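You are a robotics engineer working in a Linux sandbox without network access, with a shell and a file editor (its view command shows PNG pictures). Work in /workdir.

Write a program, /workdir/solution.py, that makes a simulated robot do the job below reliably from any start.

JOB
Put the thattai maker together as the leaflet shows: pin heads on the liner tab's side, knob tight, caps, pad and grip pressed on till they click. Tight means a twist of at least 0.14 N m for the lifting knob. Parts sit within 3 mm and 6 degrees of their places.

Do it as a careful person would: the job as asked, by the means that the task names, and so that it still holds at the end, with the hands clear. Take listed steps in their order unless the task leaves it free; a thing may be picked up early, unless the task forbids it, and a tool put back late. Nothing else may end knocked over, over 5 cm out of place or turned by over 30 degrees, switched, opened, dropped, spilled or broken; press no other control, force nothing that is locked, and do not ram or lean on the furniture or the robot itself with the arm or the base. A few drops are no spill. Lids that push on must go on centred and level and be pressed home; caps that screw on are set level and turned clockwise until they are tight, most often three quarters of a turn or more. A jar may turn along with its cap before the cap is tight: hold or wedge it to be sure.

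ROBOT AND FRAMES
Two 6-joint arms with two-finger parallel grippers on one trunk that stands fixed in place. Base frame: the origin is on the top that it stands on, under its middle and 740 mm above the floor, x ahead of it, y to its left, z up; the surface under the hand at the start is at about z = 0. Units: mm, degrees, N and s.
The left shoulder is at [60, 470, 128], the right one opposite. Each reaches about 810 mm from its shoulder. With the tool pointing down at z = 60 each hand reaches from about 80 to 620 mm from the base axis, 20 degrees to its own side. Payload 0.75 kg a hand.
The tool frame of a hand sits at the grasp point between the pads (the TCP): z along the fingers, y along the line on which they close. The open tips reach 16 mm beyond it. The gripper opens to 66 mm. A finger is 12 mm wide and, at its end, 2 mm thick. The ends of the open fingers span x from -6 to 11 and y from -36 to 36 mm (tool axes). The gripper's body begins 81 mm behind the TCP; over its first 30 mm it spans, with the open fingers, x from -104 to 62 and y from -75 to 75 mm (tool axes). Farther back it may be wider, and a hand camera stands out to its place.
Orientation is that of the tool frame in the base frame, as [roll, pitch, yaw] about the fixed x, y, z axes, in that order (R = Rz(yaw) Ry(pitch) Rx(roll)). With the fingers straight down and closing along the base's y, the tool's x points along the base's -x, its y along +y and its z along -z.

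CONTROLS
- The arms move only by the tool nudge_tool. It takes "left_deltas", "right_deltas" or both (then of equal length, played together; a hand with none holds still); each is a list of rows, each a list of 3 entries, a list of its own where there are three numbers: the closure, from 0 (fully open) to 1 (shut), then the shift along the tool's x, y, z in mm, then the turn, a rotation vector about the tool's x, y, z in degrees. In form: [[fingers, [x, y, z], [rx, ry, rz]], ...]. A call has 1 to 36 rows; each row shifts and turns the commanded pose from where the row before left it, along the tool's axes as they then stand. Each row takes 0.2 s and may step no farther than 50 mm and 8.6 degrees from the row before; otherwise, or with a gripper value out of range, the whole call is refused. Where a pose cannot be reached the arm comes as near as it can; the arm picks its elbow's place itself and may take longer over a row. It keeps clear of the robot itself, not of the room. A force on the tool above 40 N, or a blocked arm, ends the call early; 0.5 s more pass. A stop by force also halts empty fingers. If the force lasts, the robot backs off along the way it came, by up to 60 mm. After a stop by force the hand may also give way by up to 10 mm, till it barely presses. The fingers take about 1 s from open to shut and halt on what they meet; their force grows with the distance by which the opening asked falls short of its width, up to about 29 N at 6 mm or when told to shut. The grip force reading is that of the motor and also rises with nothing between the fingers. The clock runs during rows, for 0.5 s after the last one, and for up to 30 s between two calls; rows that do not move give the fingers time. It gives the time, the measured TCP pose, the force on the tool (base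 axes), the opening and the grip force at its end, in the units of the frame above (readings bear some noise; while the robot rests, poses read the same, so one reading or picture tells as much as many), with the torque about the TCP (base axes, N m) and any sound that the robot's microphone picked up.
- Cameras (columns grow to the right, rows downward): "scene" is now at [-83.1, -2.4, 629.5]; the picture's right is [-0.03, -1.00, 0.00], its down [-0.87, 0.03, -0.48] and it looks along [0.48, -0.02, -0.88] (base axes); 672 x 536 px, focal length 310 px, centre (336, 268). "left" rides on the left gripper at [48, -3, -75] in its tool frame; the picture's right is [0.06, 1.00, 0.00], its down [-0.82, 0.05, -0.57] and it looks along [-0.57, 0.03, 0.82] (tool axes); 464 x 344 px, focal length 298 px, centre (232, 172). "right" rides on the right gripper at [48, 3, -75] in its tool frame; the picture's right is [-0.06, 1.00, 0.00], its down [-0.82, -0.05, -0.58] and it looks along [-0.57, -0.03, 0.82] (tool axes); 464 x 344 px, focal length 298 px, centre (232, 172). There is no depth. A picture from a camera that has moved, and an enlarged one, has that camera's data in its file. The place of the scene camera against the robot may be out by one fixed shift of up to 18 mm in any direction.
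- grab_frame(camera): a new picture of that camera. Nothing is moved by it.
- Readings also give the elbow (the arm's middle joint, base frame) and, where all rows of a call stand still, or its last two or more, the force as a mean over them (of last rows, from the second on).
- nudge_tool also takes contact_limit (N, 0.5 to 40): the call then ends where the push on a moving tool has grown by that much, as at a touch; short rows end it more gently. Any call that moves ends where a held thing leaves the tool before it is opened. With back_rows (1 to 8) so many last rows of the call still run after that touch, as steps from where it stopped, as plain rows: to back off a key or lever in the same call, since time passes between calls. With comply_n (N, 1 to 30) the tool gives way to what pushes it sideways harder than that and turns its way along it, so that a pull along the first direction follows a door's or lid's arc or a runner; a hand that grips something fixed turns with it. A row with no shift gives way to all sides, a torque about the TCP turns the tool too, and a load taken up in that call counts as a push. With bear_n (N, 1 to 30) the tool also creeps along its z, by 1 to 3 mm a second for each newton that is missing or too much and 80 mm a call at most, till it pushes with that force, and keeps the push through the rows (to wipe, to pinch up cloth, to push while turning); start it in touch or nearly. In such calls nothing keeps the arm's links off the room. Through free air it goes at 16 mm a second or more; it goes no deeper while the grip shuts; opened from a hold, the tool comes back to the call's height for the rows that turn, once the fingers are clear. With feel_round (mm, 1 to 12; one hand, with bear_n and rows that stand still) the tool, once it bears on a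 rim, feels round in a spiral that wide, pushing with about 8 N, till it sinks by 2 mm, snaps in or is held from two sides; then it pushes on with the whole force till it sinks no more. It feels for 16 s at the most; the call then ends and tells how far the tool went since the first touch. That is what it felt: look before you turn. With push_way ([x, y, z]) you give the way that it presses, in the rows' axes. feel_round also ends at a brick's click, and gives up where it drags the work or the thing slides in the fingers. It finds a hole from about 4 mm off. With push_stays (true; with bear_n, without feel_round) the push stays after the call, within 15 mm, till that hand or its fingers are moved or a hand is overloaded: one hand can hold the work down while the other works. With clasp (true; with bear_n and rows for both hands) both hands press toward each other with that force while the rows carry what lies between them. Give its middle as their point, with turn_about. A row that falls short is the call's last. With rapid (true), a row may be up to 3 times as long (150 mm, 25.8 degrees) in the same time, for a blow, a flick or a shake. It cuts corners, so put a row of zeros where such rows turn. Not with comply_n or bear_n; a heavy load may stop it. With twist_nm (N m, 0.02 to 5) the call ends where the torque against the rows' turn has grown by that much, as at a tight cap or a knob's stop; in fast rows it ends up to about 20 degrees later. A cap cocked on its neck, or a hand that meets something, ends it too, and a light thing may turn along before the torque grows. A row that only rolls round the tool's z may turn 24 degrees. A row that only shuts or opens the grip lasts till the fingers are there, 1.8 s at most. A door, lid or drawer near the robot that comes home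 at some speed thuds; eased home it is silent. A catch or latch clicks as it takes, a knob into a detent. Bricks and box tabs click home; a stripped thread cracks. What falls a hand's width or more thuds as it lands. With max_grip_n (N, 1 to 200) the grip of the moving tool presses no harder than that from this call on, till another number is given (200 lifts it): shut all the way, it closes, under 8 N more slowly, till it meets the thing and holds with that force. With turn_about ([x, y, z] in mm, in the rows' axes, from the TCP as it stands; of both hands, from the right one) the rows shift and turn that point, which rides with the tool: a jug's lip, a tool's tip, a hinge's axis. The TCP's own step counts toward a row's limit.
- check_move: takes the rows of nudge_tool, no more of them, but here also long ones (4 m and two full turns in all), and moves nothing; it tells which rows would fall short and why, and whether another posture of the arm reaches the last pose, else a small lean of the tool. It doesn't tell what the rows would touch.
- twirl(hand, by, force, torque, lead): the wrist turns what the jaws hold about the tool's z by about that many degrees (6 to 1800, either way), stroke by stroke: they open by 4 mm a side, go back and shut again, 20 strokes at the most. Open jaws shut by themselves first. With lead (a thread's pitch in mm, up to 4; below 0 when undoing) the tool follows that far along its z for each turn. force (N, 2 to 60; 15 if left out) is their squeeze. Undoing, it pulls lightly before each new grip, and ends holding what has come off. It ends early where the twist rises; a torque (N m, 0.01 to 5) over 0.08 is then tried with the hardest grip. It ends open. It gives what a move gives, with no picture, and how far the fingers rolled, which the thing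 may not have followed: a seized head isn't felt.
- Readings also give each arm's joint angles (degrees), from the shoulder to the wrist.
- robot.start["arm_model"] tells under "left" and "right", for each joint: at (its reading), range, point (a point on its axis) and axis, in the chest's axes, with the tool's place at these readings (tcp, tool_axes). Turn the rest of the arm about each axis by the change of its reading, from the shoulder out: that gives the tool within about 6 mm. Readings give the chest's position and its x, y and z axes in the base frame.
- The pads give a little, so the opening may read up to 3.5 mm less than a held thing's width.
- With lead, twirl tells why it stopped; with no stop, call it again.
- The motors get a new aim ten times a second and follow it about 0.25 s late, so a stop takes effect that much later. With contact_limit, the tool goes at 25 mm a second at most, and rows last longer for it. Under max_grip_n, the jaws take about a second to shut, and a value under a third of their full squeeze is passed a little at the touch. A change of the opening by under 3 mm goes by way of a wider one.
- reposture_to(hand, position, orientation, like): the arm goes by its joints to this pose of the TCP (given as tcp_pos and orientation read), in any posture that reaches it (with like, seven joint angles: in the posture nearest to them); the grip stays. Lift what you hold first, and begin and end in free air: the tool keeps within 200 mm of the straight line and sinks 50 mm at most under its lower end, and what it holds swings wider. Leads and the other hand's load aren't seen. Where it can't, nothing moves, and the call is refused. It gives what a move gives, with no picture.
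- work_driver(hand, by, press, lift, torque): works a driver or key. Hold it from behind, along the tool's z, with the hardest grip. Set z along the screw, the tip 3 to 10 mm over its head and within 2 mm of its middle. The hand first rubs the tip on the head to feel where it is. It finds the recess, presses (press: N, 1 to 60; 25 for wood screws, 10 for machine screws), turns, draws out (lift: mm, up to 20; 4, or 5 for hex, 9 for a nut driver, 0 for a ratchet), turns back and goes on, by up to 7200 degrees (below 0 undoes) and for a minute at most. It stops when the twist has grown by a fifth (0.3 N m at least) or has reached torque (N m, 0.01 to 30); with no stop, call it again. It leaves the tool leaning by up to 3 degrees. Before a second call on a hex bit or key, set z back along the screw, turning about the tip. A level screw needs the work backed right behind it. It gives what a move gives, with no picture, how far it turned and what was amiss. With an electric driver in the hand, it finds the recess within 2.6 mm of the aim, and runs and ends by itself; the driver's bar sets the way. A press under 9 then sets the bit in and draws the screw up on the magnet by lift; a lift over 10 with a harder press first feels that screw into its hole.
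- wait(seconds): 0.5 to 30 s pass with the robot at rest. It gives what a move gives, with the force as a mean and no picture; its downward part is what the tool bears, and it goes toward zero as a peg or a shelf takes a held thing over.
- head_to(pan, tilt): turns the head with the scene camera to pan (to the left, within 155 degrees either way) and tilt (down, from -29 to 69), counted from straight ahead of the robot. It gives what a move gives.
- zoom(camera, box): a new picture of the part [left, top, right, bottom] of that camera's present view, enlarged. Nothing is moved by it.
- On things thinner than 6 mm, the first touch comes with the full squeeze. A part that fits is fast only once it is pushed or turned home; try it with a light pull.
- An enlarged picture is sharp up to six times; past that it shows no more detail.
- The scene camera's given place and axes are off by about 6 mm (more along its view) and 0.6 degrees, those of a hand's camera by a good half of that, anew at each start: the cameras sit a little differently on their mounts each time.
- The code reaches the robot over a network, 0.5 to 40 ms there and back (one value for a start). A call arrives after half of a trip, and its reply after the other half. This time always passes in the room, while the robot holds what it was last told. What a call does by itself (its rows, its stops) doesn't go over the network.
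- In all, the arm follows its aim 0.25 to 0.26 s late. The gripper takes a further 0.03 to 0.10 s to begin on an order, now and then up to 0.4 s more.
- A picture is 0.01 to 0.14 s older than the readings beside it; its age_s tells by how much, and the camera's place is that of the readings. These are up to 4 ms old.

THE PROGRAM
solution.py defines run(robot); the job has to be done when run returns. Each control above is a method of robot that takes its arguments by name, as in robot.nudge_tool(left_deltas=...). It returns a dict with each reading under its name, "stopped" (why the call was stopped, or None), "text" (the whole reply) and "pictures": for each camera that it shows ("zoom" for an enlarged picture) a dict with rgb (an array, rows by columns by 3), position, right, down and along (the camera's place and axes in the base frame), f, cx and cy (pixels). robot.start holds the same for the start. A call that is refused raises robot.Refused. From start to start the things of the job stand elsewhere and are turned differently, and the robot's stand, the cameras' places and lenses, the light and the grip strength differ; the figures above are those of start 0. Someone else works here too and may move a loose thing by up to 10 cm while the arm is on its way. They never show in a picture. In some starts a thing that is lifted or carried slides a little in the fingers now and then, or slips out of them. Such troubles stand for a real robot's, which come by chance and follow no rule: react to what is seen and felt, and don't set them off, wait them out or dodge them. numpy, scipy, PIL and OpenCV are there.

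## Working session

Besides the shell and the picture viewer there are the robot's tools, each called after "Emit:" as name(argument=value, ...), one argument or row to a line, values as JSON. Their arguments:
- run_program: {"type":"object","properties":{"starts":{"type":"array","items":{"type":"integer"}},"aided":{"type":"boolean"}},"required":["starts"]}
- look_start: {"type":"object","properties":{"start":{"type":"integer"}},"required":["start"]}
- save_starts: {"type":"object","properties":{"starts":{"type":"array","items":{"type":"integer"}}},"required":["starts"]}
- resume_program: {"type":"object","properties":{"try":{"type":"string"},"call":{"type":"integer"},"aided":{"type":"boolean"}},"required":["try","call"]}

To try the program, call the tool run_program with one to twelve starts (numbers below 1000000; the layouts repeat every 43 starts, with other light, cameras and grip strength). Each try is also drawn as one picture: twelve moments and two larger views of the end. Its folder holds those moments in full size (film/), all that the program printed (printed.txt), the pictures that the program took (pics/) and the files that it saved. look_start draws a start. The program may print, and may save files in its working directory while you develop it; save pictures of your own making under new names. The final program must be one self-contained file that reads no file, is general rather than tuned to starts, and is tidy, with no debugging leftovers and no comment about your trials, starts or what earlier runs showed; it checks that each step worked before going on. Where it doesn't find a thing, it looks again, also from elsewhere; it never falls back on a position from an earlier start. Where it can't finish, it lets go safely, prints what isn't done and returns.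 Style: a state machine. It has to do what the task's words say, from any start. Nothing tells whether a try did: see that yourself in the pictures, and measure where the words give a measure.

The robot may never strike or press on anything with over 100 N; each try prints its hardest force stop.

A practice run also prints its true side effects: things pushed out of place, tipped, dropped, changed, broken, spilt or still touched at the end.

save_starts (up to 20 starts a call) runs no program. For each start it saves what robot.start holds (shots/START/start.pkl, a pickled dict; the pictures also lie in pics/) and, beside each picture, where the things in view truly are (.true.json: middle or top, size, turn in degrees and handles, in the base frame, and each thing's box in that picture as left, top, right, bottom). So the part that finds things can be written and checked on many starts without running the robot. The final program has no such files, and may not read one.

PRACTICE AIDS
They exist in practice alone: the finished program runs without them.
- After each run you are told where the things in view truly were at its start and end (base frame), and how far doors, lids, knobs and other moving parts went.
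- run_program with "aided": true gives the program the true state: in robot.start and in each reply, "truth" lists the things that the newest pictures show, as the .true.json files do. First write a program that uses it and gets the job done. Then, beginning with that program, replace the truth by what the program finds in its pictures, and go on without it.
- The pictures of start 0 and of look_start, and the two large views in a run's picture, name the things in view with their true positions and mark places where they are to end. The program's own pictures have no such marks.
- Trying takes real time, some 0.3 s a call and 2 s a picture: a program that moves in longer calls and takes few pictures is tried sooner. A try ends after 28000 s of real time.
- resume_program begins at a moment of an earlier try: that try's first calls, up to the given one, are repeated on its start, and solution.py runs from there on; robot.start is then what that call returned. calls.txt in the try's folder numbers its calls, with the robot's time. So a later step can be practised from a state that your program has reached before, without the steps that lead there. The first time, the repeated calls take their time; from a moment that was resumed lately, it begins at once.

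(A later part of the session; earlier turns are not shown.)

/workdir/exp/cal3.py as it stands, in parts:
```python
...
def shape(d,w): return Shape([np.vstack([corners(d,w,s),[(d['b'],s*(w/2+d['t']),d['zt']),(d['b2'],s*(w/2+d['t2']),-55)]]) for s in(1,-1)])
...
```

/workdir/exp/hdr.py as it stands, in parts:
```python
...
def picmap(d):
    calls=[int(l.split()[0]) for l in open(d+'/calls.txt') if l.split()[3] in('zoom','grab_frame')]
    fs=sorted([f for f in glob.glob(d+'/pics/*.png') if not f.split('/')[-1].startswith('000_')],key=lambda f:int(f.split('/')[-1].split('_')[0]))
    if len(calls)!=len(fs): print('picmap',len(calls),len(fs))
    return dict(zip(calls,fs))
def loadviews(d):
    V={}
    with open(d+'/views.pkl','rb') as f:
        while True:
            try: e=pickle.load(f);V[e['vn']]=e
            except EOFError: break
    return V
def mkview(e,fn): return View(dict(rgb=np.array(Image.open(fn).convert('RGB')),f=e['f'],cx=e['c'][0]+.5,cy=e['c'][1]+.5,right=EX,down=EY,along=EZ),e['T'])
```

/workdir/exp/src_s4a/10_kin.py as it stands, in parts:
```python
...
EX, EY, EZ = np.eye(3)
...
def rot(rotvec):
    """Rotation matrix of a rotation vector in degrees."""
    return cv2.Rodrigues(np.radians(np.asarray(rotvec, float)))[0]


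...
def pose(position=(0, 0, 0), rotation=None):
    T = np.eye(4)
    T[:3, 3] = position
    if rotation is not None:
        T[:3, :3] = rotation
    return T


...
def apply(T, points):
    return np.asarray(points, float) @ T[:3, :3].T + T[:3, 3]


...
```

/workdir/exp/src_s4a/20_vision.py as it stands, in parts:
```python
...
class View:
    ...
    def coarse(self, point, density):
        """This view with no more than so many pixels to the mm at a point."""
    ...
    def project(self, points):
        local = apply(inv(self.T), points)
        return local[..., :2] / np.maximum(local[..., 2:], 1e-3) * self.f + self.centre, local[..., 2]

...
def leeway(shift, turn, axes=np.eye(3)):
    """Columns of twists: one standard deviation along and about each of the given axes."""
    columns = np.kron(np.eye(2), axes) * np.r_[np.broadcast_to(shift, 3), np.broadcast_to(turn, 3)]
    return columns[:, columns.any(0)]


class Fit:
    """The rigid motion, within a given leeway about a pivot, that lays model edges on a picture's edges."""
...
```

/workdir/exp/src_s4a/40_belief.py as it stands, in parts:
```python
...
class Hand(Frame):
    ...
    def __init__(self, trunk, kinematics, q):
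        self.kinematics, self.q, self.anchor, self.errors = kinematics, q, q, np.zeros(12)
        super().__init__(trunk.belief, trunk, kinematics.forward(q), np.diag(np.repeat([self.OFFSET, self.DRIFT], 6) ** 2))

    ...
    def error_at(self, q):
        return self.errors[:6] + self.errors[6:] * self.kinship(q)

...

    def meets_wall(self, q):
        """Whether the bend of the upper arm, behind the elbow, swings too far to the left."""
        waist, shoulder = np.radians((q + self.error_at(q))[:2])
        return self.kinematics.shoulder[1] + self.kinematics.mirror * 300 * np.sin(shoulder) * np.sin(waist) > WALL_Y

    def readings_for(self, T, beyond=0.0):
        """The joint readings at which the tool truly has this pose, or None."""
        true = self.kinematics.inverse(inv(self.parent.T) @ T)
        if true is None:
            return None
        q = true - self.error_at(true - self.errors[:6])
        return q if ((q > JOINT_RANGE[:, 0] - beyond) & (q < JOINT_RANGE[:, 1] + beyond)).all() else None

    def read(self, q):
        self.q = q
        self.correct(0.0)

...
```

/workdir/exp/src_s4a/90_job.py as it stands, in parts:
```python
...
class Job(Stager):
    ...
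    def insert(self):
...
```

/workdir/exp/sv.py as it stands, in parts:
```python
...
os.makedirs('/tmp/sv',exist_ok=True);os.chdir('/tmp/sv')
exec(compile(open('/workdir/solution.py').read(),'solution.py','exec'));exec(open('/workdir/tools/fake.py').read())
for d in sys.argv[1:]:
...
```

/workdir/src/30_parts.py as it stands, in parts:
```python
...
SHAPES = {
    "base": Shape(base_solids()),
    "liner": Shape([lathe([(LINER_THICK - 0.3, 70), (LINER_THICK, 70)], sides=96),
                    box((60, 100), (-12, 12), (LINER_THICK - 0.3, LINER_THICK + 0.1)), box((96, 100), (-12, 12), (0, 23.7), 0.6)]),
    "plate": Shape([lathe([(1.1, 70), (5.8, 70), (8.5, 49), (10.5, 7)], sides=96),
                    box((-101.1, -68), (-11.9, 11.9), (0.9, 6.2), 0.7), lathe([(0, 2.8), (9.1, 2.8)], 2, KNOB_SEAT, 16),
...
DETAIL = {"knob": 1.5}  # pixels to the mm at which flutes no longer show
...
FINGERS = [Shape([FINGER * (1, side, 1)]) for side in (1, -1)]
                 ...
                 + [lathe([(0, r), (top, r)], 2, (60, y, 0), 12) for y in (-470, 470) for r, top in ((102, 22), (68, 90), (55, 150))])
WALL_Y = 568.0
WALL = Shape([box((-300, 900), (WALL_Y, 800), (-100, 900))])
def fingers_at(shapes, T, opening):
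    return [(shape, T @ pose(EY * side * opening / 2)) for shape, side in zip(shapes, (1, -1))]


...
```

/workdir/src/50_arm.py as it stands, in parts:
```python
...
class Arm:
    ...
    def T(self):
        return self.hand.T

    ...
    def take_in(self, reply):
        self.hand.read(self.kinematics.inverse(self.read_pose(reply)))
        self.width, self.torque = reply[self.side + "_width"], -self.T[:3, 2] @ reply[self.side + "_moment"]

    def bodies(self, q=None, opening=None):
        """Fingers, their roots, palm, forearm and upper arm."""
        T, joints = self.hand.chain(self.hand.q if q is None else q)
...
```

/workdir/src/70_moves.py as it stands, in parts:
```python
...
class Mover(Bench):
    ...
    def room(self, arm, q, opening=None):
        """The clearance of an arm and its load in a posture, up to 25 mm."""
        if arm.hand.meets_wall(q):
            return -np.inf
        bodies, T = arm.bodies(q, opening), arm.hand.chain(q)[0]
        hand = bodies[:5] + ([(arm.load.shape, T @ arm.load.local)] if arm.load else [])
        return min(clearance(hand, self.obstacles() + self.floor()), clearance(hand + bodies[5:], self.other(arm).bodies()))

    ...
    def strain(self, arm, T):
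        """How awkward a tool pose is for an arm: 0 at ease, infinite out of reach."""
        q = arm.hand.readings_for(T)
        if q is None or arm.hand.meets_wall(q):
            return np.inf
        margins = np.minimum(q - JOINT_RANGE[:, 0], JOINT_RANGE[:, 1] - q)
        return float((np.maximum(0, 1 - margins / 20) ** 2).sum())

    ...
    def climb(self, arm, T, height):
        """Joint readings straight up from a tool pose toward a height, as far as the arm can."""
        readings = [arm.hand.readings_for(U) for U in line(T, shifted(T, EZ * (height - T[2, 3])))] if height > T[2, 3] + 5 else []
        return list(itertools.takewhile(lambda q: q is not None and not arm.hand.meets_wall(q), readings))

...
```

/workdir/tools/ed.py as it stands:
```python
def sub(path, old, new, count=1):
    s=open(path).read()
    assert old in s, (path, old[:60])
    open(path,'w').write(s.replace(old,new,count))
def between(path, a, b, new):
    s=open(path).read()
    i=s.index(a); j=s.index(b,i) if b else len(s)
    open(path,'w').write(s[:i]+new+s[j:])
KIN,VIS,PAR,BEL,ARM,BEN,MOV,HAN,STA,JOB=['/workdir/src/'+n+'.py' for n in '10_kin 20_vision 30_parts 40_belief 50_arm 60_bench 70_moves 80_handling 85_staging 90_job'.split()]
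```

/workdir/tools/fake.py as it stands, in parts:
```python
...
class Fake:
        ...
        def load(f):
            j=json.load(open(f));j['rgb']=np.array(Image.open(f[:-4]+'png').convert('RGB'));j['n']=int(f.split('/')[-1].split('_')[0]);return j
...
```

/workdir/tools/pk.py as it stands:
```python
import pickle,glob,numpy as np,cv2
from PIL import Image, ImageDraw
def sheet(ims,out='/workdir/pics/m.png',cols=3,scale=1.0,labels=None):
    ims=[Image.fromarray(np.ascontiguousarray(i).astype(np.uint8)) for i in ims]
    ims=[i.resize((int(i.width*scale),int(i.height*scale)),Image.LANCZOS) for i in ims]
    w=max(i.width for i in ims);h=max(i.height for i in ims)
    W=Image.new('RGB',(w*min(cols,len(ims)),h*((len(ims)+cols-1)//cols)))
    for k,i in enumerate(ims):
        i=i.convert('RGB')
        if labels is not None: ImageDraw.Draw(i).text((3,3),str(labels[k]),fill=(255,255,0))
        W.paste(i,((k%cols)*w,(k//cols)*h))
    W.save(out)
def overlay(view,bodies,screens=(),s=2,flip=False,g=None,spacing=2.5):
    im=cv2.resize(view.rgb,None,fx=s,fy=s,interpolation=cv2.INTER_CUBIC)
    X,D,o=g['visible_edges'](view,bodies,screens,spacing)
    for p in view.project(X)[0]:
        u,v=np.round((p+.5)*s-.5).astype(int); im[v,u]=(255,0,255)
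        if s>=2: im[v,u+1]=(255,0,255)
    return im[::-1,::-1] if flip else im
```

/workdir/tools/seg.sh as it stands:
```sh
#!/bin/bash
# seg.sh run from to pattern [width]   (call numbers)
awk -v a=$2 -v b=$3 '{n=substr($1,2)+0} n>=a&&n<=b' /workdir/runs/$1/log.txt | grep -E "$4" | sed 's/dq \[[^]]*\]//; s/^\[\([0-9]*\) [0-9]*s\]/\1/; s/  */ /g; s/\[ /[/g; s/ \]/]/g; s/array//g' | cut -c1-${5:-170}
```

View /workdir/pics/m.png

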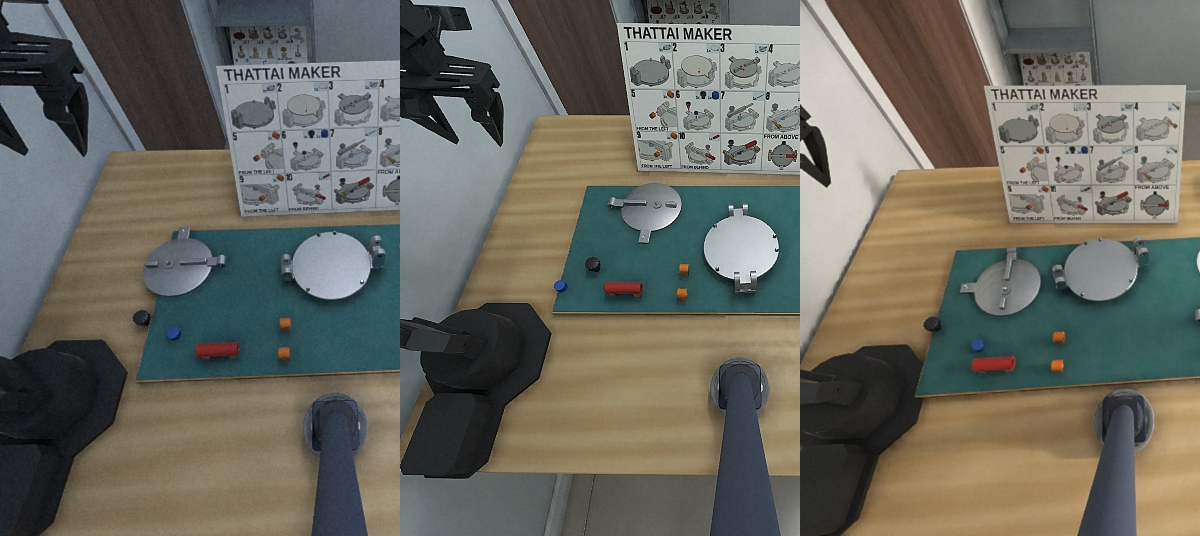

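```bash
cd /workdir && python3 - <<'E'
import json,numpy as np
for k,px in ((12,[(108,152),(0,372)]),(33,[(138,116),(0,425)]),(8,[(97,171),(0,375)])):
    c=json.load(open(f'shots/{k}/pics/000_scene.json'))
    if k==12: print(c.keys())
    P=np.array(c['position']);f=c['f']
    for u,v in px:
        d=np.array(c['along'])+np.array(c['right'])*(u-c['cx'])/f+np.array(c['down'])*(v-c['cy'])/f
        print(k,(P-d*P[2]/d[2]).round())
E
cat src/85_staging.py
```

```text
dict_keys(['position', 'right', 'down', 'along', 'f', 'cx', 'cy', 'age_s'])
12 [677. 584.   0.]
12 [ 99. 598.   0.]
33 [727. 570.   0.]
33 [-68. 582.   0.]
8 [684. 646.   0.]
8 [112. 631.   0.]


# ---------------------------------------------------------------- laying things out

class Stager(Handler):
    """Lays parts down anew and slides the base to where both arms reach all round it."""

    BASE_YAW, BASE_SITE, SITE_PLAY = -90.0, vec(275, 15, 0), vec(50, 65)

    def free_spots(self, part, avoid=()):
        """A few places on the board with room for a part and for the fingers."""
        taken = self.obstacles([part]) + [(STANDS, self.board)] + list(avoid)
        needed = LOOKS[part.kind][1] / 2
        spots = apply(self.board, [(x, y, BOARD_TOP) for x in range(-120, 121, 20) for y in range(-340, 341, 20) if abs(x) < 160 - needed])
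        points = np.vstack([apply(T, shape.skeleton) for shape, T in taken])
        points = points[points[:, 2] < 120]
        free = np.linalg.norm(spots[:, None, :2] - points[:, :2], axis=2).min(1) - needed
        for shape, T in taken:
            free[shape.distance(apply(inv(T), spots)) < 12] = 0
        merit = np.minimum(free, 55) - 0.1 * np.abs(np.abs(spots[:, 1]) - 150) - 0.1 * np.abs(spots[:, 0] - 300)
        chosen = []
        for k in np.argsort(-merit):
            if len(chosen) < 8 and free[k] > 18 and all(np.linalg.norm(spots[k] - spot) > 70 for _, spot in chosen):
                chosen.append((max(0, 1 - free[k] / 50), spots[k]))
        return chosen

    def layouts(self, part, tilt, avoid=()):
        """The (cost, pose) in which a part may be laid down at a tilt."""
        for cost, spot in self.free_spots(part, avoid):
            for yaw in [0] if part.kind in TURNED and tilt % 180 == 0 else range(0, 360, 45):
                R = rot(EZ * yaw) @ rot(EY * tilt)
                yield cost, pose(spot - R @ part.shape.middle * (1, 1, 0) - EZ * (part.shape.points @ R[2]).min(), R)

    def best_layout(self, part, holds, layouts):
        """The cheapest (cost, arm, grasp, pose) that joins one of the holds with one of the layouts, or None."""
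        best = (np.inf,)
        for (before, arm, grasp), (after, T) in sorted(itertools.product(holds, layouts), key=lambda pair: pair[0][0] + pair[1][0]):
            if before + after < best[0]:
                cost, U = self.easiest(arm, part, grasp, T)
                best = cheapest([best, (before + cost + after, arm, grasp, U)]) or best
        return cheapest([best])

    def lay_down(self, arm, T):
        part = arm.load
        self.travel(arm, shifted(T @ arm.grasp.tool, LIFT * 0.7))
        self.check_hold(arm)
        self.jostle(arm)
        self.look(arm.camera, bearings=True)
        for camera in (arm.camera, self.head):
            self.look(camera, part.middle, part.shape.radius + 22, [part])
        arm.settle(shifted(self.tool_for(arm, T), EZ * 8), 2.0, 5.0)
        arm.move(shifted(self.tool_for(arm, T), -EZ * 0.7), step=1.5, free=False)
        self.let_go(arm, self.world)
        arm.move(shifted(arm.T, LIFT), step=6.0)
        self.confirm(arm, part)

    def relay(self, part, layouts, limit=np.inf):
        """Moves a loose part to the best of some layouts; tells whether any could be reached at a cost within the limit."""
        choice = self.best_layout(part, list(self.holds(part, ANY_GRASPS[part.kind])), layouts)
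        if choice is None or choice[0] > limit:
            return False
        _, arm, grasp, T = choice
        self.park(self.other(arm))
        self.pick(arm, part, grasp)
        self.lift(arm)
        self.lay_down(arm, T)
        return True

    def put_aside(self, arm):
        """Lays down what a hand holds, in whatever way it can."""
        part = arm.load
        for tilt in LOOKS[part.kind][3]:
            choice = self.best_layout(part, [(0.0, arm, arm.grasp)], list(self.layouts(part, tilt)))
            if choice:
                return self.lay_down(arm, choice[3])
        raise Setback(f"there is no place to lay the {part.kind} down")

    def site_cost(self, T):
        """Below 1 where the arms reach round the base and the grip has room before the leaflet."""
        off = np.abs(apply(inv(self.trunk.T), T[:3, 3]) - self.BASE_SITE)[:2] / self.SITE_PLAY
        return max(*off, abs(wrap(heading(T[:3, 0]) - self.BASE_YAW)) / 12, (apply(inv(self.board), T[:3, 3])[0] + 20) / 55)

    def base_way(self, site, turn):
        """Poses of the base as it slides to a site and then turns there."""
        T = self.base.T
        slide = line(T, shifted(T, (site - T[:3, 3]) * (1, 1, 0)), 8.0)
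        angles = np.linspace(0, turn, int(abs(turn) / 4) + 2)[1:]
        return slide + [pose(slide[-1][:3, 3], rot(EZ * angle) @ T[:3, :3]) for angle in angles]

    def best_site(self, turn):
        fixed = [part.body for part in self.resting() if part.parent is self.world and part.kind not in ("base", "pad", "knob")]
        fixed += [(STANDS, self.board), (FIXTURES, self.trunk.T)]
        sites = apply(self.board, [(x, y, BOARD_TOP) for x in range(-60, 31, 10) for y in range(-60, 61, 10)])
        best = (np.inf, None)
        for cost, k in sorted((self.site_cost(pose(site, rot(EZ * self.BASE_YAW))), k) for k, site in enumerate(sites)):
            if cost < best[0]:
                swept = [(self.base.shape, T) for T in self.base_way(sites[k], turn)[::-4]]
                best = cheapest([best, (cost + 1 - clearance(swept, fixed) / 25, sites[k])])
        return best[1]

    def best_stroke(self, site, turn):
        """The (cost, arm, grasp, way) that takes the base farthest toward its site in one hold, or None."""
        strokes, family = [], self.family(self.base)
        ways = [self.base_way(site, angle) for angle in (turn, turn - np.sign(turn) * 360) if abs(angle) < 230]
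        for (cost, arm, grasp), way in itertools.product(self.holds(self.base, GRASPS["base"]), ways):
            costs = []
            for T in way:
                tool = T @ grasp.tool
                costs.append(self.strain(arm, tool) + self.strain(arm, shifted(tool, LIFT)) + self.crowding(tool, grasp.gape, family))
                if costs[-1] > max(1.2, costs[0]) or costs[-1] == np.inf:
                    costs.pop()
                    break
            if len(costs) >= min(3, len(way)):
                left_over = len(way) - len(costs)
                strokes.append((cost + max(costs) + 0.15 * left_over + 2 * bool(left_over), arm, grasp, way[:len(costs)]))
        return cheapest(strokes)

    def slide_base(self):
        """One stroke; a small part in its way is first laid aside."""
        turn = wrap(self.BASE_YAW - heading(self.base.T[:3, 0]))
        stroke = self.best_stroke(self.best_site(turn), turn)
        if stroke is None:
            raise Setback("no hand can take hold of the base")
        _, arm, grasp, way = stroke
        swept = [(self.base.shape, T) for T in way[::-2]]
        for part in (self.parts["pad"], self.parts["knob"]):
            if part.parent is self.world and clearance(swept, [part.body]) < min(15, clearance([self.base.body], [part.body]) - 1):
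                if any(self.relay(part, list(self.layouts(part, tilt, swept))) for tilt in (0, 90, 180)):
                    return
        self.park(self.other(arm))
        self.pick(arm, self.base, grasp)
        held = inv(self.base.local)
        arm.follow(arm.joints_along([T @ held for T in way]), free=False)
        self.check_hold(arm)
        self.let_go(arm, self.world)
        T = self.base.T
        self.base.put(self.world, pose((*T[:2, 3], BOARD_TOP), rot(EZ * heading(T[:3, 0]))), (4, 4, 0.2), (0.1, 0.1, 3))
        arm.move(shifted(arm.T, LIFT), step=6.0)
        self.confirm(arm, self.base)
```

```bash
cd /workdir && cat > /tmp/e1.py <<'E'
import sys;sys.path.insert(0,'/workdir/tools')
from ed import *
between(BEL,'    def meets_wall(self, q):','    def readings_for(','''    def wall_gap(self, q):
        """How far the outer corner of the upper arm, behind the elbow, stays from the wall on the left."""
        waist, shoulder = np.radians((q + self.error_at(q))[:2])
        swing = self.kinematics.mirror * (300 * np.sin(shoulder) - 15) * np.sin(waist) + 50 * abs(np.cos(waist))
        return self.wall - self.kinematics.shoulder[1] - swing

''')
sub(BEL,"self.kinematics, self.q, self.anchor, self.errors = kinematics, q, q, np.zeros(12)","self.kinematics, self.q, self.anchor, self.errors, self.wall = kinematics, q, q, np.zeros(12), WALL_Y")
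sub(PAR,"WALL_Y = 568.0","WALL_Y = 577.0")
sub(MOV,'''        if arm.hand.meets_wall(q):
            return -np.inf
''','''        if arm.hand.wall_gap(q) < 0:
            return arm.hand.wall_gap(q)
''')
sub(MOV,"if q is None or arm.hand.meets_wall(q):","if q is None or arm.hand.wall_gap(q) < 3:")
sub(MOV,"q is not None and not arm.hand.meets_wall(q)","q is not None and arm.hand.wall_gap(q) > 0")
sub(ARM,'''reply[self.side + "_moment"]
''','''reply[self.side + "_moment"]
        if "upper arm on something outside" in reply["text"] and 0 < self.hand.wall_gap(self.hand.q) < 50:
            self.hand.wall -= self.hand.wall_gap(self.hand.q) + 10
''')
E
cat tools/ed.py | head -20; python3 /tmp/e1.py; grep -n "meets_wall" src/* dev/job.py dev/log.py exp/dry.py tools/fake.py; cat exp/dry.py | cut -c1-200
```

```text
def sub(path, old, new, count=1):
    s=open(path).read()
    assert old in s, (path, old[:60])
    open(path,'w').write(s.replace(old,new,count))
def between(path, a, b, new):
    s=open(path).read()
    i=s.index(a); j=s.index(b,i) if b else len(s)
    open(path,'w').write(s[:i]+new+s[j:])
KIN,VIS,PAR,BEL,ARM,BEN,MOV,HAN,STA,JOB=['/workdir/src/'+n+'.py' for n in '10_kin 20_vision 30_parts 40_belief 50_arm 60_bench 70_moves 80_handling 85_staging 90_job'.split()]
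"""kinematic dry run of the state machine on true layouts: dry.py start..."""
import os;os.environ["OPENBLAS_NUM_THREADS"]="1"
import sys,glob,json,pickle,io,contextlib
N=int(sys.argv[1]);os.makedirs(f'/workdir/runs/dry{N}',exist_ok=True);os.chdir(f'/workdir/runs/dry{N}')
exec(compile(open('/workdir/solution.py').read(),'/workdir/solution.py','exec'))
class Fake:
    class Refused(Exception): pass
    def __init__(s):
        s.start=pickle.load(open(f'/workdir/shots/{N}/start.pkl','rb'));s.clock=0;s.turned=0
        s.T={k:pose(s.start[k+'_tcp_pos'],Rotation.from_euler('xyz',s.start[k+'_orientation'],degrees=True).as_matrix()) for k in('left','right')};s.w={k:66 for k in s.T};s.exp={k:0 for k in s.T}
    def check_move(s,**kw): return dict(text="",stopped=None)
    def nudge_tool(s,**kw):
        r=dict(stopped=None,text='');who=[f.name for f in traceback.extract_stack()]
        for k in s.T:
            tq=0
            for c,d,a in kw.get(k+'_deltas',[]):
                if 'screw' in who and c==1:
                    if s.turned>2150 and 'twist_nm' in kw: r['stopped']='twist';break
                    s.turned+=a[2]
                s.T[k]=s.T[k]@pose(d,rot(a));s.w[k]=max(66*(1-c),s.exp[k]);s.clock+=.2
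            if 'screw' in who and s.turned>2150: tq=.3
            r.update({k+'_tcp_pos':s.T[k][:3,3],k+'_orientation':Rotation.from_matrix(s.T[k][:3,:3]).as_euler('xyz',degrees=True),k+'_width':s.w[k],k+'_moment':[0,0,tq],k+'_wrist_force':[0,0,0]})
        if 'press' in who: r['text']='heard: snap'
        s.clock+=.5;r['clock']=s.clock
        return r
    def wait(s,**kw): return s.nudge_tool()
F=Fake();Arm.SLACK=Arm.SLACK_GROWTH=Arm.SLACK*1e-3;Arm.DROOP=0
th={}
for c in('scene','left','right'):
    for t in json.load(open(f'/workdir/shots/{N}/pics/000_{c}.true.json'))['things']: th.setdefault(KIND.get(t['name']),t)
ref=None
with open('/workdir/runs/018_start27/views.pkl','rb') as f:
    while ref is None or len(ref['bodies'])<11: ref=pickle.load(f)
def survey(J,*a):
    if J.board is not None: return
    b=th.get('board') or [dict(centre=vec(*th[k]['centre'])-CRADLES[k][0],yaw=0) for k in('lever','grip') if k in th][0];J.board=pose((*b['centre'][:2],0),rot(EZ*((b['yaw']+45)%90-45)));used={};J.leaf
    for p in J.parts.values():
        if p.kind in CRADLES:
            k=used[p.kind]=used.get(p.kind,-1)+1;R=[T for n,T in ref['bodies'] if n==p.kind][0][:3,:3];c=apply(J.board,CRADLES[p.kind][k])
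        else:
            t=th.get(p.kind) or dict(centre=apply(J.board,dict(pad=(73,131,19),knob=(-208,269,14),liner=(80,-266,24),plate=(70,255,23))[p.kind]),yaw=-90,tilt=0)
            R=rot(EZ*t['yaw'])@rot(EY*(t['tilt'] if p.kind in TURNED else 0));c=vec(*t['centre'])
            c[2]=J.ground(c)+(R@p.shape.middle)[2]-((p.shape.points@R[2]).min() if p.kind in TURNED else 0)
        p.put(J.world,pose(c-R@p.shape.middle,R),1,1)
class G: score=.9;count=100;merit=1
Bench.survey=survey;Bench.aim_head=lambda s:None;Bench.find_mount=lambda s,a:None;Mover.calibrate=lambda s,a:None
Mover.look=lambda s,c,centre=None,radius=None,parts=(),bearings=False:[G]*len(parts)
_p=Handler.pinch
def pinch(s,a,p,g,*r): F.exp[a.side]=g.width-1;return _p(s,a,p,g,*r)
Handler.pinch=pinch
_r=Job.release
def release(s):
    if s.step.finish!='release': s.arm.move(s.tool_for(s.arm,s.step.seat()))
    return _r(s)
Job.release=release
Arm.leaning=lambda s,*a,**k:[s.command]
if len(sys.argv)>2:
    J=Job(F);survey(J);[J.park(a) for a in J.arms];exec(open('/workdir/'+sys.argv[2]).read());sys.exit()
o=io.StringIO()
with contextlib.redirect_stdout(o): run(F)
L=open('log.txt').read();out=o.getvalue().strip().split('\n')
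print(N,f"{F.clock:.0f}s cpu{time.process_time():.0f} slid{L.count('SLID')} laid{L.count('LAID')}",'|'.join(list(dict.fromkeys(out))[:3])[:200].replace('The thattai maker is put together.','OK'))
```

```bash
cd /workdir && tools/seg.sh 027_start142 560 760 '=====|SETBACK|INS|DONE|PINCH|LEAN|>>' 170 | head -90
```

```text
561 INS high pin () seen 0.73 [-0.1 0.2 0.8] 
561 DONE high pin [-0.1 0.2 0.8] base [308. -24.8 49.] yaw -87.5 tilt 0.1
561 ===== fetch high cap
575 PINCH left cap [212.9 88.6 32.] tilt 90 hd -89 w 17.2 q [67. 37. 73. 1. 94. 154.] tilt 27 off [1.3 0.7 2.6]
576 ===== present high cap
585 INS high cap (18,) seen 0.65 [23.6 8.2 2.3] inhand [0.2 0. 2.9] [0. -1.8 0.3]
592 INS high cap (18,) seen 0.63 [17.4 1.1 0.3] inhand [0.2 0.1 2.9] [0.1 -1.9 0.3]
592 ===== insert high cap
596 INS high cap (5,) seen 0.80 [3.8 2.6 0.3] inhand [0.3 0.1 3.] [0.1 -1.9 0.3]
596 ===== back_up high cap
607 PINCH right pin [216.8 -40. 68.9] tilt 93 hd -87 w 16.8 q [52. 7. 134. 107. 37. -139.] tilt 58 off [1.3 0.1 -0.1]
607 ===== press high cap
607 LEAN left [0.1 -2. -0.] [214.5 6.1 85.7]
607 LEAN right [-0.1 2. 0.] [218.5 -74.9 77.4]
608 LEAN left [0.1 -3. -0.] [214.9 5.6 86.2]
608 LEAN right [-0.1 3. 0.] [218.6 -74.8 77.5]
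609 LEAN left [0.2 -4. -0.] [214.9 5.4 86.2]
609 LEAN right [-0.2 4. 0.] [218.6 -75.1 77.5]
610 LEAN left [0.2 -5. -0.] [215.4 4.9 86.5]
610 LEAN right [-0.2 5. 0.] [219. -75.6 77.4]
611 LEAN left [0.3 -6. -0.] [215.7 3.9 86.6]
611 LEAN right [-0.3 6. 0.] [219. -76.2 77.4]
612 LEAN left [0.3 -7. -0.] [216.1 3.9 86.4]
612 LEAN right [-0.3 7. 0.] [219.1 -76.1 77.3]
613 LEAN left [0.3 -8. -0.] [217.1 3.7 86.2]
613 LEAN right [-0.3 8. 0.] [219.4 -76.2 77.2]
614 LEAN left [0.4 -10. -0.] [217.6 3.3 85.9]
614 LEAN right [-0.4 10. 0.] [219.5 -76.8 77.2]
615 LEAN left [0.5 -12. -0.] [218. 1.5 85.8]
615 LEAN right [-0.5 12. 0.] [219.5 -77. 77.4]
616 LEAN left [0.6 -14. -0.] [217.7 -3.1 85.8]
616 LEAN right [-0.6 14. 0.] [219.2 -76.6 78.1]
617 SETBACK high cap press the cap does not click @ 
617 ===== recover high cap
621 ===== take_stock high cap
625 ===== present high cap
633 INS high cap (18,) seen 0.67 [25.7 9. 3.3] inhand [2. 0.1 1.9] [-0.1 3.5 0.3]
638 INS high cap (18,) seen 0.69 [16.7 0.4 0.2] inhand [2. 0.1 1.9] [-0.1 3.6 0.2]
638 ===== insert high cap
642 INS high cap (5,) seen 0.90 [4.6 0.3 0.2] inhand [2.1 0.1 1.8] [-0.2 3.6 0.2]
642 ===== back_up high cap
652 PINCH right pin [216.2 -66.5 69.3] tilt 93 hd -79 w 16.8 q [45. 8. 134. 92. 46. -136.] tilt 58 off [-1.4 -0.2 0.2]
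652 ===== press high cap
652 LEAN left [0.4 -2. -0.] [206.8 -20.7 83.1]
652 LEAN right [-0.4 2. 0.] [223. -102.6 75.7]
653 LEAN left [0.6 -2.9 -0.] [207.8 -22.4 84.6]
653 LEAN right [-0.6 2.9 0.] [223.1 -102.3 75.8]
654 LEAN left [0.8 -3.9 -0.] [208.1 -22.5 84.]
654 LEAN right [-0.8 3.9 0.] [223.5 -102.2 75.9]
655 LEAN left [0.9 -4.9 -0.] [208.5 -22.6 83.7]
655 LEAN right [-0.9 4.9 0.] [223.6 -102.4 76.]
656 LEAN left [1.1 -5.9 -0.] [209.1 -22.7 82.8]
656 LEAN right [-1.1 5.9 0.] [223.7 -102.5 76.]
657 LEAN left [1.3 -6.9 -0.] [209.3 -22.8 82.6]
657 LEAN right [-1.3 6.9 0.] [223.5 -102.5 76.1]
658 LEAN left [1.5 -7.9 -0.] [209.5 -22.8 82.3]
658 LEAN right [-1.5 7.9 0.] [223.5 -102.5 76.1]
659 LEAN left [1.9 -9.8 -0.] [209.6 -22.9 82.2]
659 LEAN right [-1.9 9.8 0.] [223.3 -102.6 76.2]
660 LEAN left [2.3 -11.8 -0.] [209.8 -23.9 82.2]
660 LEAN right [-2.3 11.8 0.] [223.3 -102.7 76.4]
661 LEAN left [2.6 -13.7 -0.] [210.1 -27.1 82.]
661 LEAN right [-2.6 13.7 0.] [223.3 -102.8 76.9]
662 SETBACK high cap press the cap does not click @ 
662 ===== recover high cap
666 ===== take_stock high cap
670 ===== present high cap
678 INS high cap (18,) seen 0.68 [26.4 6.8 3.6] inhand [2.1 0.1 1.8] [-0.2 3.8 0.1]
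684 INS high cap (18,) seen 0.67 [17.7 0.5 0.1] inhand [2.1 0.1 1.9] [-0.3 3.7 0.1]
684 ===== insert high cap
688 INS high cap (5,) seen 0.92 [5.2 0.8 0.] inhand [2.1 0.1 1.8] [-0.5 3.7 0.]
688 ===== back_up high cap
698 PINCH right pin [220.1 -89.4 69.5] tilt 93 hd -71 w 16.8 q [38. 9. 131. 81. 55. -135.] tilt 58 off [-1.5 0.2 -0.3]
698 ===== press high cap
698 LEAN left [0.6 -1.9 0.] [204.3 -43.9 82.2]
698 LEAN right [-0.6 1.9 -0.] [231.9 -123.8 75.5]
699 LEAN left [1. -2.8 0.] [204.8 -45.7 83.6]
699 LEAN right [-1. 2.8 -0.] [231.2 -123. 75.5]
700 LEAN left [1.3 -3.8 0.] [205. -45.9 83.3]
700 LEAN right [-1.3 3.8 -0.] [231.5 -122.8 75.4]
701 LEAN left [1.6 -4.7 0.] [205. -46.2 82.5]
701 LEAN right [-1.6 4.7 -0.] [231.5 -122.8 75.4]
702 LEAN left [1.9 -5.7 0.] [204.9 -46.2 81.6]
702 LEAN right [-1.9 5.7 -0.] [231.6 -122.9 75.4]
703 LEAN left [2.2 -6.6 0.] [205. -46.4 81.]
703 LEAN right [-2.2 6.6 -0.] [232. -122.9 75.7]
704 LEAN left [2.5 -7.6 0.] [204.8 -47. 80.3]
704 LEAN right [-2.5 7.6 -0.] [232.2 -123.3 75.6]
705 LEAN left [3.2 -9.5 0.] [204.6 -46.9 79.7]
705 LEAN right [-3.2 9.5 -0.] [232.1 -123.4 75.6]
```

```bash
cd /workdir && python3 tools/show.py '027_start142' 594 595 640 641 649 650 -c 3 -s 0.9; grep -n "heard" runs/027_start142/log.txt | cut -c1-150; sed -n '617,621p' runs/027_start142/calls.txt | cut -c1-200
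```

```text
no pic 650
336:[226 452s]   >> nudge_tool stopped= None heard: snap
647:[463 906s]   >> nudge_tool stopped= None heard: snap
617 1180.6 s nudge_tool
618 1182.5 s nudge_tool
619 1183.7 s nudge_tool
620 1184.8 s nudge_tool
621 1188.2 s nudge_tool
```

View /workdir/pics/m.png

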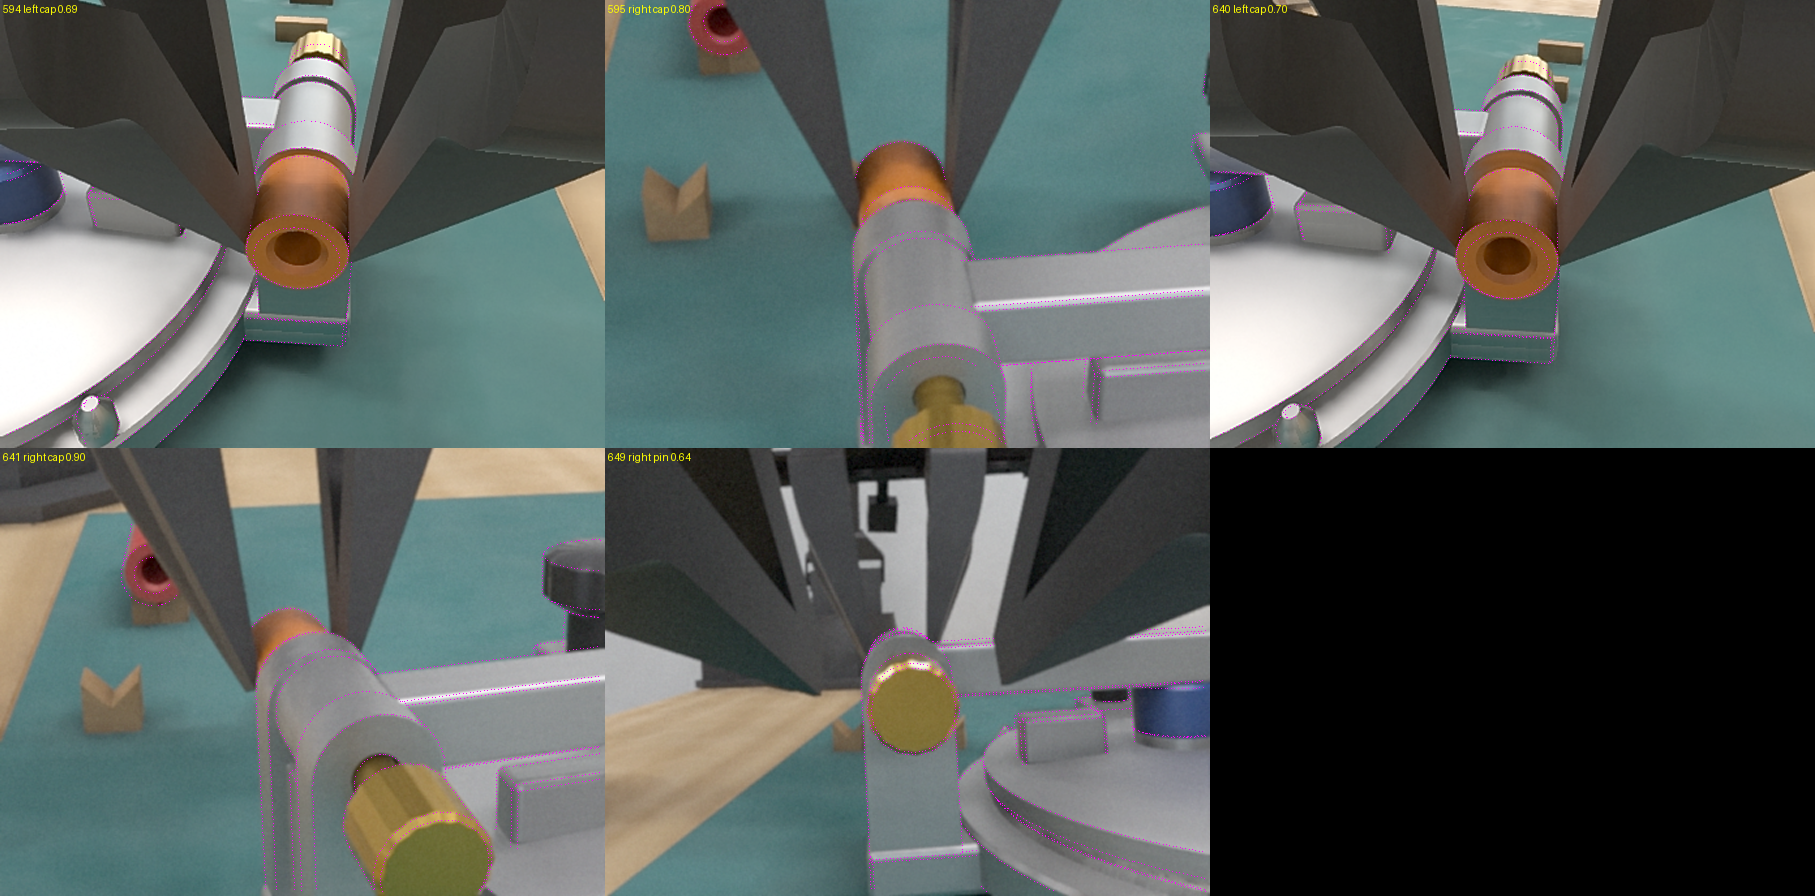

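```bash
cd /workdir; sed -n '/^class Fit/,$p' src/20_vision.py; cat exp/hdr.py | cut -c1-260; grep -n '"cap"\|"pad"\|"grip"\|"knob"' src/30_parts.py | head -5 | cut -c1-260; grep -h "PINCH.* \(cap\|grip\|pin\|lever\) " runs/02[367]*/log.txt | awk '{k=$5; for(i=1;i<=NF;i++) if($i=="hd"||$i=="yaw") h=$(i+1); print k, int((h+405)/90)%4*90}' | sort | uniq -c
```

```text
class Fit:
    """The rigid motion, within a given leeway about a pivot, that lays model edges on a picture's edges."""

    def __init__(self, view, bodies, pivot, freedom, screens=(), search=True):
        self.view, self.bodies, self.pivot, self.freedom, self.screens = view, bodies, pivot, freedom, screens
        self.motion, self.score, self.count, self.merit = np.eye(4), 0.0, 0, -np.inf
        self.amounts = np.zeros(freedom.shape[1])
        self.spread = np.eye(freedom.shape[1])
        self.scores, self.counts = np.zeros(len(bodies)), np.zeros(len(bodies), int)
        for start in [self.amounts] + (self.search() if search else []):
            self.refine(start)

    def edges(self, amounts, spacing):
        motion = twist_pose(self.freedom @ amounts, self.pivot)
        points, directions, owners = visible_edges(self.view, [(s, motion @ T) for s, T in self.bodies], self.screens, spacing)
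        return apply(inv(motion), points), directions @ motion[:3, :3], owners[:, 0]

    def search(self):
        """Promising starts from a shrinking random search over the whole leeway."""
        view, random = self.view, np.random.default_rng(0)
        points, directions, _ = self.edges(self.amounts, 6.0)
        if len(points) < 8:
            return []
        some = random.permutation(len(points))[:220]
        pixels, normals, flow = image_motion(view, points[some], directions[some], self.pivot)
        flow = (flow @ self.freedom).astype(np.float32)
        bins = np.round(np.arctan2(normals[:, 1], normals[:, 0]) * 8 / np.pi).astype(int) % 8
        across = np.einsum("ni,nik->nk", normals, flow)
        power, modes = np.linalg.eigh(across.T @ across / len(across))
        if power.max() < 1.5:
            return []
        trials = random.normal(size=(1500, len(power))) * 1.3
        for blur in [b for b in (12, 12, 6, 6, 3, 3, 2) if b < 3 + np.sqrt(power.max())]:
            moved = np.clip(np.rint(pixels + np.einsum("nik,tk->tni", flow, trials.astype(np.float32), optimize=True)),
                            0, view.size - 1).astype(int)
            merit = view.edge_maps(blur)[bins, moved[..., 1], moved[..., 0]].mean(1) - 0.003 * (trials ** 2).sum(1)
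            ranked = trials[np.argsort(-merit)]
            jitter = np.minimum(0.6, 0.45 * blur / np.sqrt(np.maximum(power, 1e-9)))
            trials = np.vstack([ranked[:40], np.repeat(ranked[:40], 15, 0) + random.normal(size=(600, len(power))) * jitter @ modes.T])
        starts = [ranked[0]]
        for trial in ranked[1:150]:
            if len(starts) < 3 and min(np.abs(across @ (trial - s)).mean() for s in starts) > 3:
                starts.append(trial)
        return starts

    def refine(self, amounts):
        """Robust least squares from one start; the result is kept if it is the best so far."""
        view = self.view
        for reaches in ((4, 4, 3, 3), (2, 2, 1.5, 1.5, 1.5)):
            points, directions, owners = self.edges(amounts, 4.0)
            if len(points) < 8:
                return
            for reach in reaches:
                motion = twist_pose(self.freedom @ amounts, self.pivot)
                pixels, normals, flow = image_motion(view, apply(motion, points), directions @ motion[:3, :3].T,
                                                     apply(motion, self.pivot))
                offset, clear = view.find_edges(pixels, normals, reach)
                J = np.einsum("ni,nik->nk", normals, flow) @ self.freedom
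                weight = clear / (1 + (offset / reach) ** 2) ** 2 / 6.0
                spread = np.linalg.inv(J.T @ (J * weight[:, None]) + np.eye(len(amounts)))
                amounts = amounts + spread @ (J.T @ (weight * offset) - amounts)
        match = clear * np.exp(-0.5 * (offset / 1.5) ** 2)
        merit = match.sum() / (len(match) + 5) - 0.003 * amounts @ amounts
        if merit > self.merit:
            self.merit, self.score, self.count, self.amounts, self.spread = merit, match.mean(), len(match), amounts, spread
            self.motion = twist_pose(self.freedom @ amounts, self.pivot)
            self.counts = np.bincount(owners, minlength=len(self.bodies))
            self.scores = np.bincount(owners, match, len(self.bodies)) / np.maximum(self.counts, 1)
import os;os.environ["OPENBLAS_NUM_THREADS"]="1"
import sys,time,glob,pickle;sys.path.insert(0,'/workdir/tools')
from pk import *
for f in sorted(glob.glob('/workdir/src/[1-8]*.py')): exec(compile(open(f).read(),f,'exec'))
np.set_printoptions(precision=2,suppress=True,linewidth=200)
import pk
def ov(*a,**k): return pk.overlay(*a,g=globals(),**k)
def mount0(s):
    m=1 if s=='right' else -1
    return pose((48,3*m,-75),Rotation.from_matrix(np.array([[-.06*m,-.816,-.575],[.998,-.049*m,-.034*m],[0,-.576,.817]])).as_matrix())
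def axes_z(z):
    z=unit(z);x=unit(np.cross(z,EZ)) if abs(z[2])<.99 else unit(np.cross(EY,z));return np.column_stack([x,np.cross(z,x),z])
KIND={'hinged base':'base','liner disc':'liner','top plate':'plate','lever arm':'lever','hinge pin':'pin','pin cap':'cap','lifting knob':'knob','pressure pad':'pad','hand grip':'grip','teal parts board':'board'}
def mid(k): p=SHAPES[k].points;return (p.min(0)+p.max(0))/2
def tpose(t):
    k=KIND[t['name']];R=rot(EZ*t['yaw'])
    if k in('pin','cap','grip'): R=axes_z(-EY if k=='pin' else EY)
    if k in('knob','pad'): R=axes_z(EZ if t['tilt']<90 else -EZ)
    return pose(vec(*t['centre'])-R@mid(k),R)
def picmap(d):
    calls=[int(l.split()[0]) for l in open(d+'/calls.txt') if l.split()[3] in('zoom','grab_frame')]
    fs=sorted([f for f in glob.glob(d+'/pics/*.png') if not f.split('/')[-1].startswith('000_')],key=lambda f:int(f.split('/')[-1].split('_')[0]))
    if len(calls)!=len(fs): print('picmap',len(calls),len(fs))
    return dict(zip(calls,fs))
def loadviews(d):
    V={}
    with open(d+'/views.pkl','rb') as f:
        while True:
            try: e=pickle.load(f);V[e['vn']]=e
            except EOFError: break
    return V
def mkview(e,fn): return View(dict(rgb=np.array(Image.open(fn).convert('RGB')),f=e['f'],cx=e['c'][0]+.5,cy=e['c'][1]+.5,right=EX,down=EY,along=EZ),e['T'])
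47:    "cap": Shape([lathe([(0, 9), (16.5, 9), (18, 7.5)]), bore(4.7)]),
48:    "knob": Shape([lathe([(0, 8), (12.2, 8)]), lathe([(12.2, 8), (16.2, 13.8), (26.3, 13.8), (28, 6)]), bore(3.3)]),
49:    "pad": Shape([lathe([(0, 11), (12.7, 11), (14, 10)]), bore(4.2)]),
50:    "grip": Shape([lathe([(0, 11), (69, 11), (72, 8)]), bore(6.5)]),
54:TURNED = ("pin", "cap", "grip", "pad", "knob")
      1 cap 270
     41 cap 90
     19 grip 90
     20 lever 180
      3 lever 270
      2 pin 0
    108 pin 270
```

```bash
cd /workdir && grep -o "hands=.*" dev/log.py | cut -c1-200; cat > exp/flip.py <<'E'
exec(open('/workdir/exp/hdr.py').read())
def test(e,fn):
    v=mkview(e,fn);kind=e['name'];shape=SHAPES[kind]
    cands=[(np.linalg.norm(v.project(apply(T,shape.middle))[0]-v.size/2),i) for i,(k,T) in enumerate(e['bodies']) if k==kind]
    i=min(cands)[1];T=e['bodies'][i][1];m=apply(T,shape.middle)
    v=v.coarse(m,DETAIL.get(kind,np.inf))
    scr=[(SHAPES[k],U,-.1) for j,(k,U) in enumerate(e['bodies']) if j!=i]
    for H,w in [h[:2] for h in e['hands']]: scr+=[(*b,1.) for b in fingers_at(FINGERS,H,w)]
    out=[]
    for U in (T,T@pose(2*shape.middle,rot(EX*180))):
        f=Fit(v,[(shape,U)],m,leeway(1.5,2),scr);out+=[f.score,f.count]
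    return np.linalg.norm(m-v.T[:3,3]),v.f,out
for d in sys.argv[1:]:
    d=glob.glob('/workdir/runs/'+d)[0];V=loadviews(d);P=picmap(d);seen={}
    for n,e in V.items():
        if e['cam']!='scene' and e['name'] in('cap','pad','grip') and e['f']>320 and n<600+('142' not in d)*900:
            r,f,o=test(e,P[n])
            if r<190: print(d[-3:],n,e['cam'][0],e['name'],round(r),f'{o[0]:.2f}/{o[1]} {o[2]:.2f}/{o[3]}',f'{o[2]-o[0]:+.2f}',end=' | ')
    print()
E
python3 exp/flip.py 027_start142 027_start129 023_start2
```

```text
hands=[(a.T,a.width) for a in self.arms],vn=getattr(view,'n',_ST['n'])),f)
142 189 l cap 129 0.91/160 0.70/152 -0.20 | 142 192 l cap 112 0.87/184 0.69/159 -0.18 | 142 202 l cap 101 0.81/131 0.61/109 -0.20 | 142 208 l cap 102 0.80/121 0.58/103 -0.22 | 142 212 l cap 102 0.82/121 0.61/101 -0.21 | 142 238 l cap 130 0.88/154 0.72/134 -0.16 | 142 434 l pad 143 0.88/212 0.76/166 -0.12 | 142 437 l pad 123 0.86/210 0.76/163 -0.10 | 142 449 l pad 102 0.84/160 0.66/119 -0.18 | 142 456 l pad 103 0.87/145 0.68/108 -0.19 | 142 460 l pad 103 0.84/149 0.62/111 -0.21 | 142 470 l pad 142 0.80/173 0.76/134 -0.04 | 142 569 l cap 129 0.79/153 0.80/167 +0.01 | 142 572 l cap 115 0.78/155 0.78/154 -0.01 | 142 583 l cap 102 0.64/112 0.71/108 +0.07 | 142 590 l cap 103 0.63/101 0.71/99 +0.08 | 142 594 l cap 103 0.68/101 0.73/96 +0.05 | 
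129 188 l cap 124 0.95/119 0.81/111 -0.14 | 129 191 l cap 109 0.89/181 0.71/159 -0.18 | 129 201 l cap 97 0.76/130 0.57/111 -0.19 | 129 207 l cap 99 0.84/119 0.62/96 -0.22 | 129 211 l cap 98 0.78/118 0.60/98 -0.18 | 129 238 l cap 129 0.88/120 0.66/120 -0.21 | 129 406 l pad 141 0.91/216 0.76/170 -0.15 | 129 409 l pad 119 0.91/213 0.75/166 -0.16 | 129 420 l pad 98 0.83/161 0.61/123 -0.22 | 129 427 l pad 98 0.86/145 0.66/110 -0.20 | 129 431 l pad 98 0.85/145 0.65/109 -0.20 | 129 441 l pad 141 0.84/173 0.75/135 -0.09 | 129 539 l cap 124 0.98/75 0.98/71 +0.00 | 129 542 l cap 109 0.85/182 0.70/158 -0.15 | 129 552 l cap 98 0.79/134 0.62/109 -0.17 | 129 557 l cap 99 0.75/118 0.61/98 -0.14 | 129 561 l cap 99 0.77/120 0.62/99 -0.15 | 129 591 l cap 131 0.92/148 0.75/134 -0.18 | 129 595 l grip 138 0.95/139 0.89/137 -0.06 | 129 598 l grip 117 0.93/150 0.86/156 -0.07 | 129 670 l grip 143 0.93/143 0.83/169 -0.10 | 
rt2 167 l cap 130 0.89/165 0.68/159 -0.21 | rt2 170 l cap 115 0.89/170 0.70/156 -0.20 | rt2 180 l cap 102 0.82/125 0.60/105 -0.23 | rt2 184 l cap 104 0.77/117 0.59/101 -0.18 | rt2 188 l cap 103 0.74/118 0.58/100 -0.16 | rt2 216 l cap 134 0.86/142 0.70/133 -0.16 | rt2 403 l pad 148 0.96/138 0.54/186 -0.41 | rt2 406 l pad 124 0.92/150 0.57/199 -0.35 | rt2 414 l pad 103 0.83/127 0.50/193 -0.33 | rt2 423 l pad 119 0.97/72 0.76/89 -0.22 | rt2 428 l pad 146 0.87/141 0.63/167 -0.24 | rt2 431 l pad 125 0.85/141 0.64/167 -0.20 | rt2 438 l pad 102 0.90/106 0.67/132 -0.23 | rt2 447 l pad 119 0.86/76 0.60/78 -0.26 | rt2 451 l pad 143 0.88/216 0.76/169 -0.12 | rt2 454 l pad 122 0.87/214 0.74/168 -0.12 | rt2 465 l pad 102 0.76/158 0.62/117 -0.13 | rt2 472 l pad 103 0.75/145 0.61/106 -0.14 | rt2 476 l pad 103 0.75/143 0.57/106 -0.18 | rt2 487 l pad 144 0.84/175 0.74/137 -0.10 | rt2 590 l cap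 128 0.92/151 0.72/145 -0.20 | rt2 593 l cap 112 0.88/181 0.72/156 -0.16 | rt2 604 l cap 102 0.76/127 0.61/105 -0.15 | rt2 611 l cap 104 0.78/119 0.62/95 -0.16 | rt2 615 l cap 103 0.75/120 0.60/99 -0.14 | rt2 642 l cap 133 0.90/151 0.73/134 -0.17 | rt2 646 l grip 145 0.91/154 0.79/152 -0.12 | rt2 649 l grip 122 0.93/154 0.89/182 -0.04 | rt2 713 l grip 143 0.91/143 0.86/148 -0.05 | 
```

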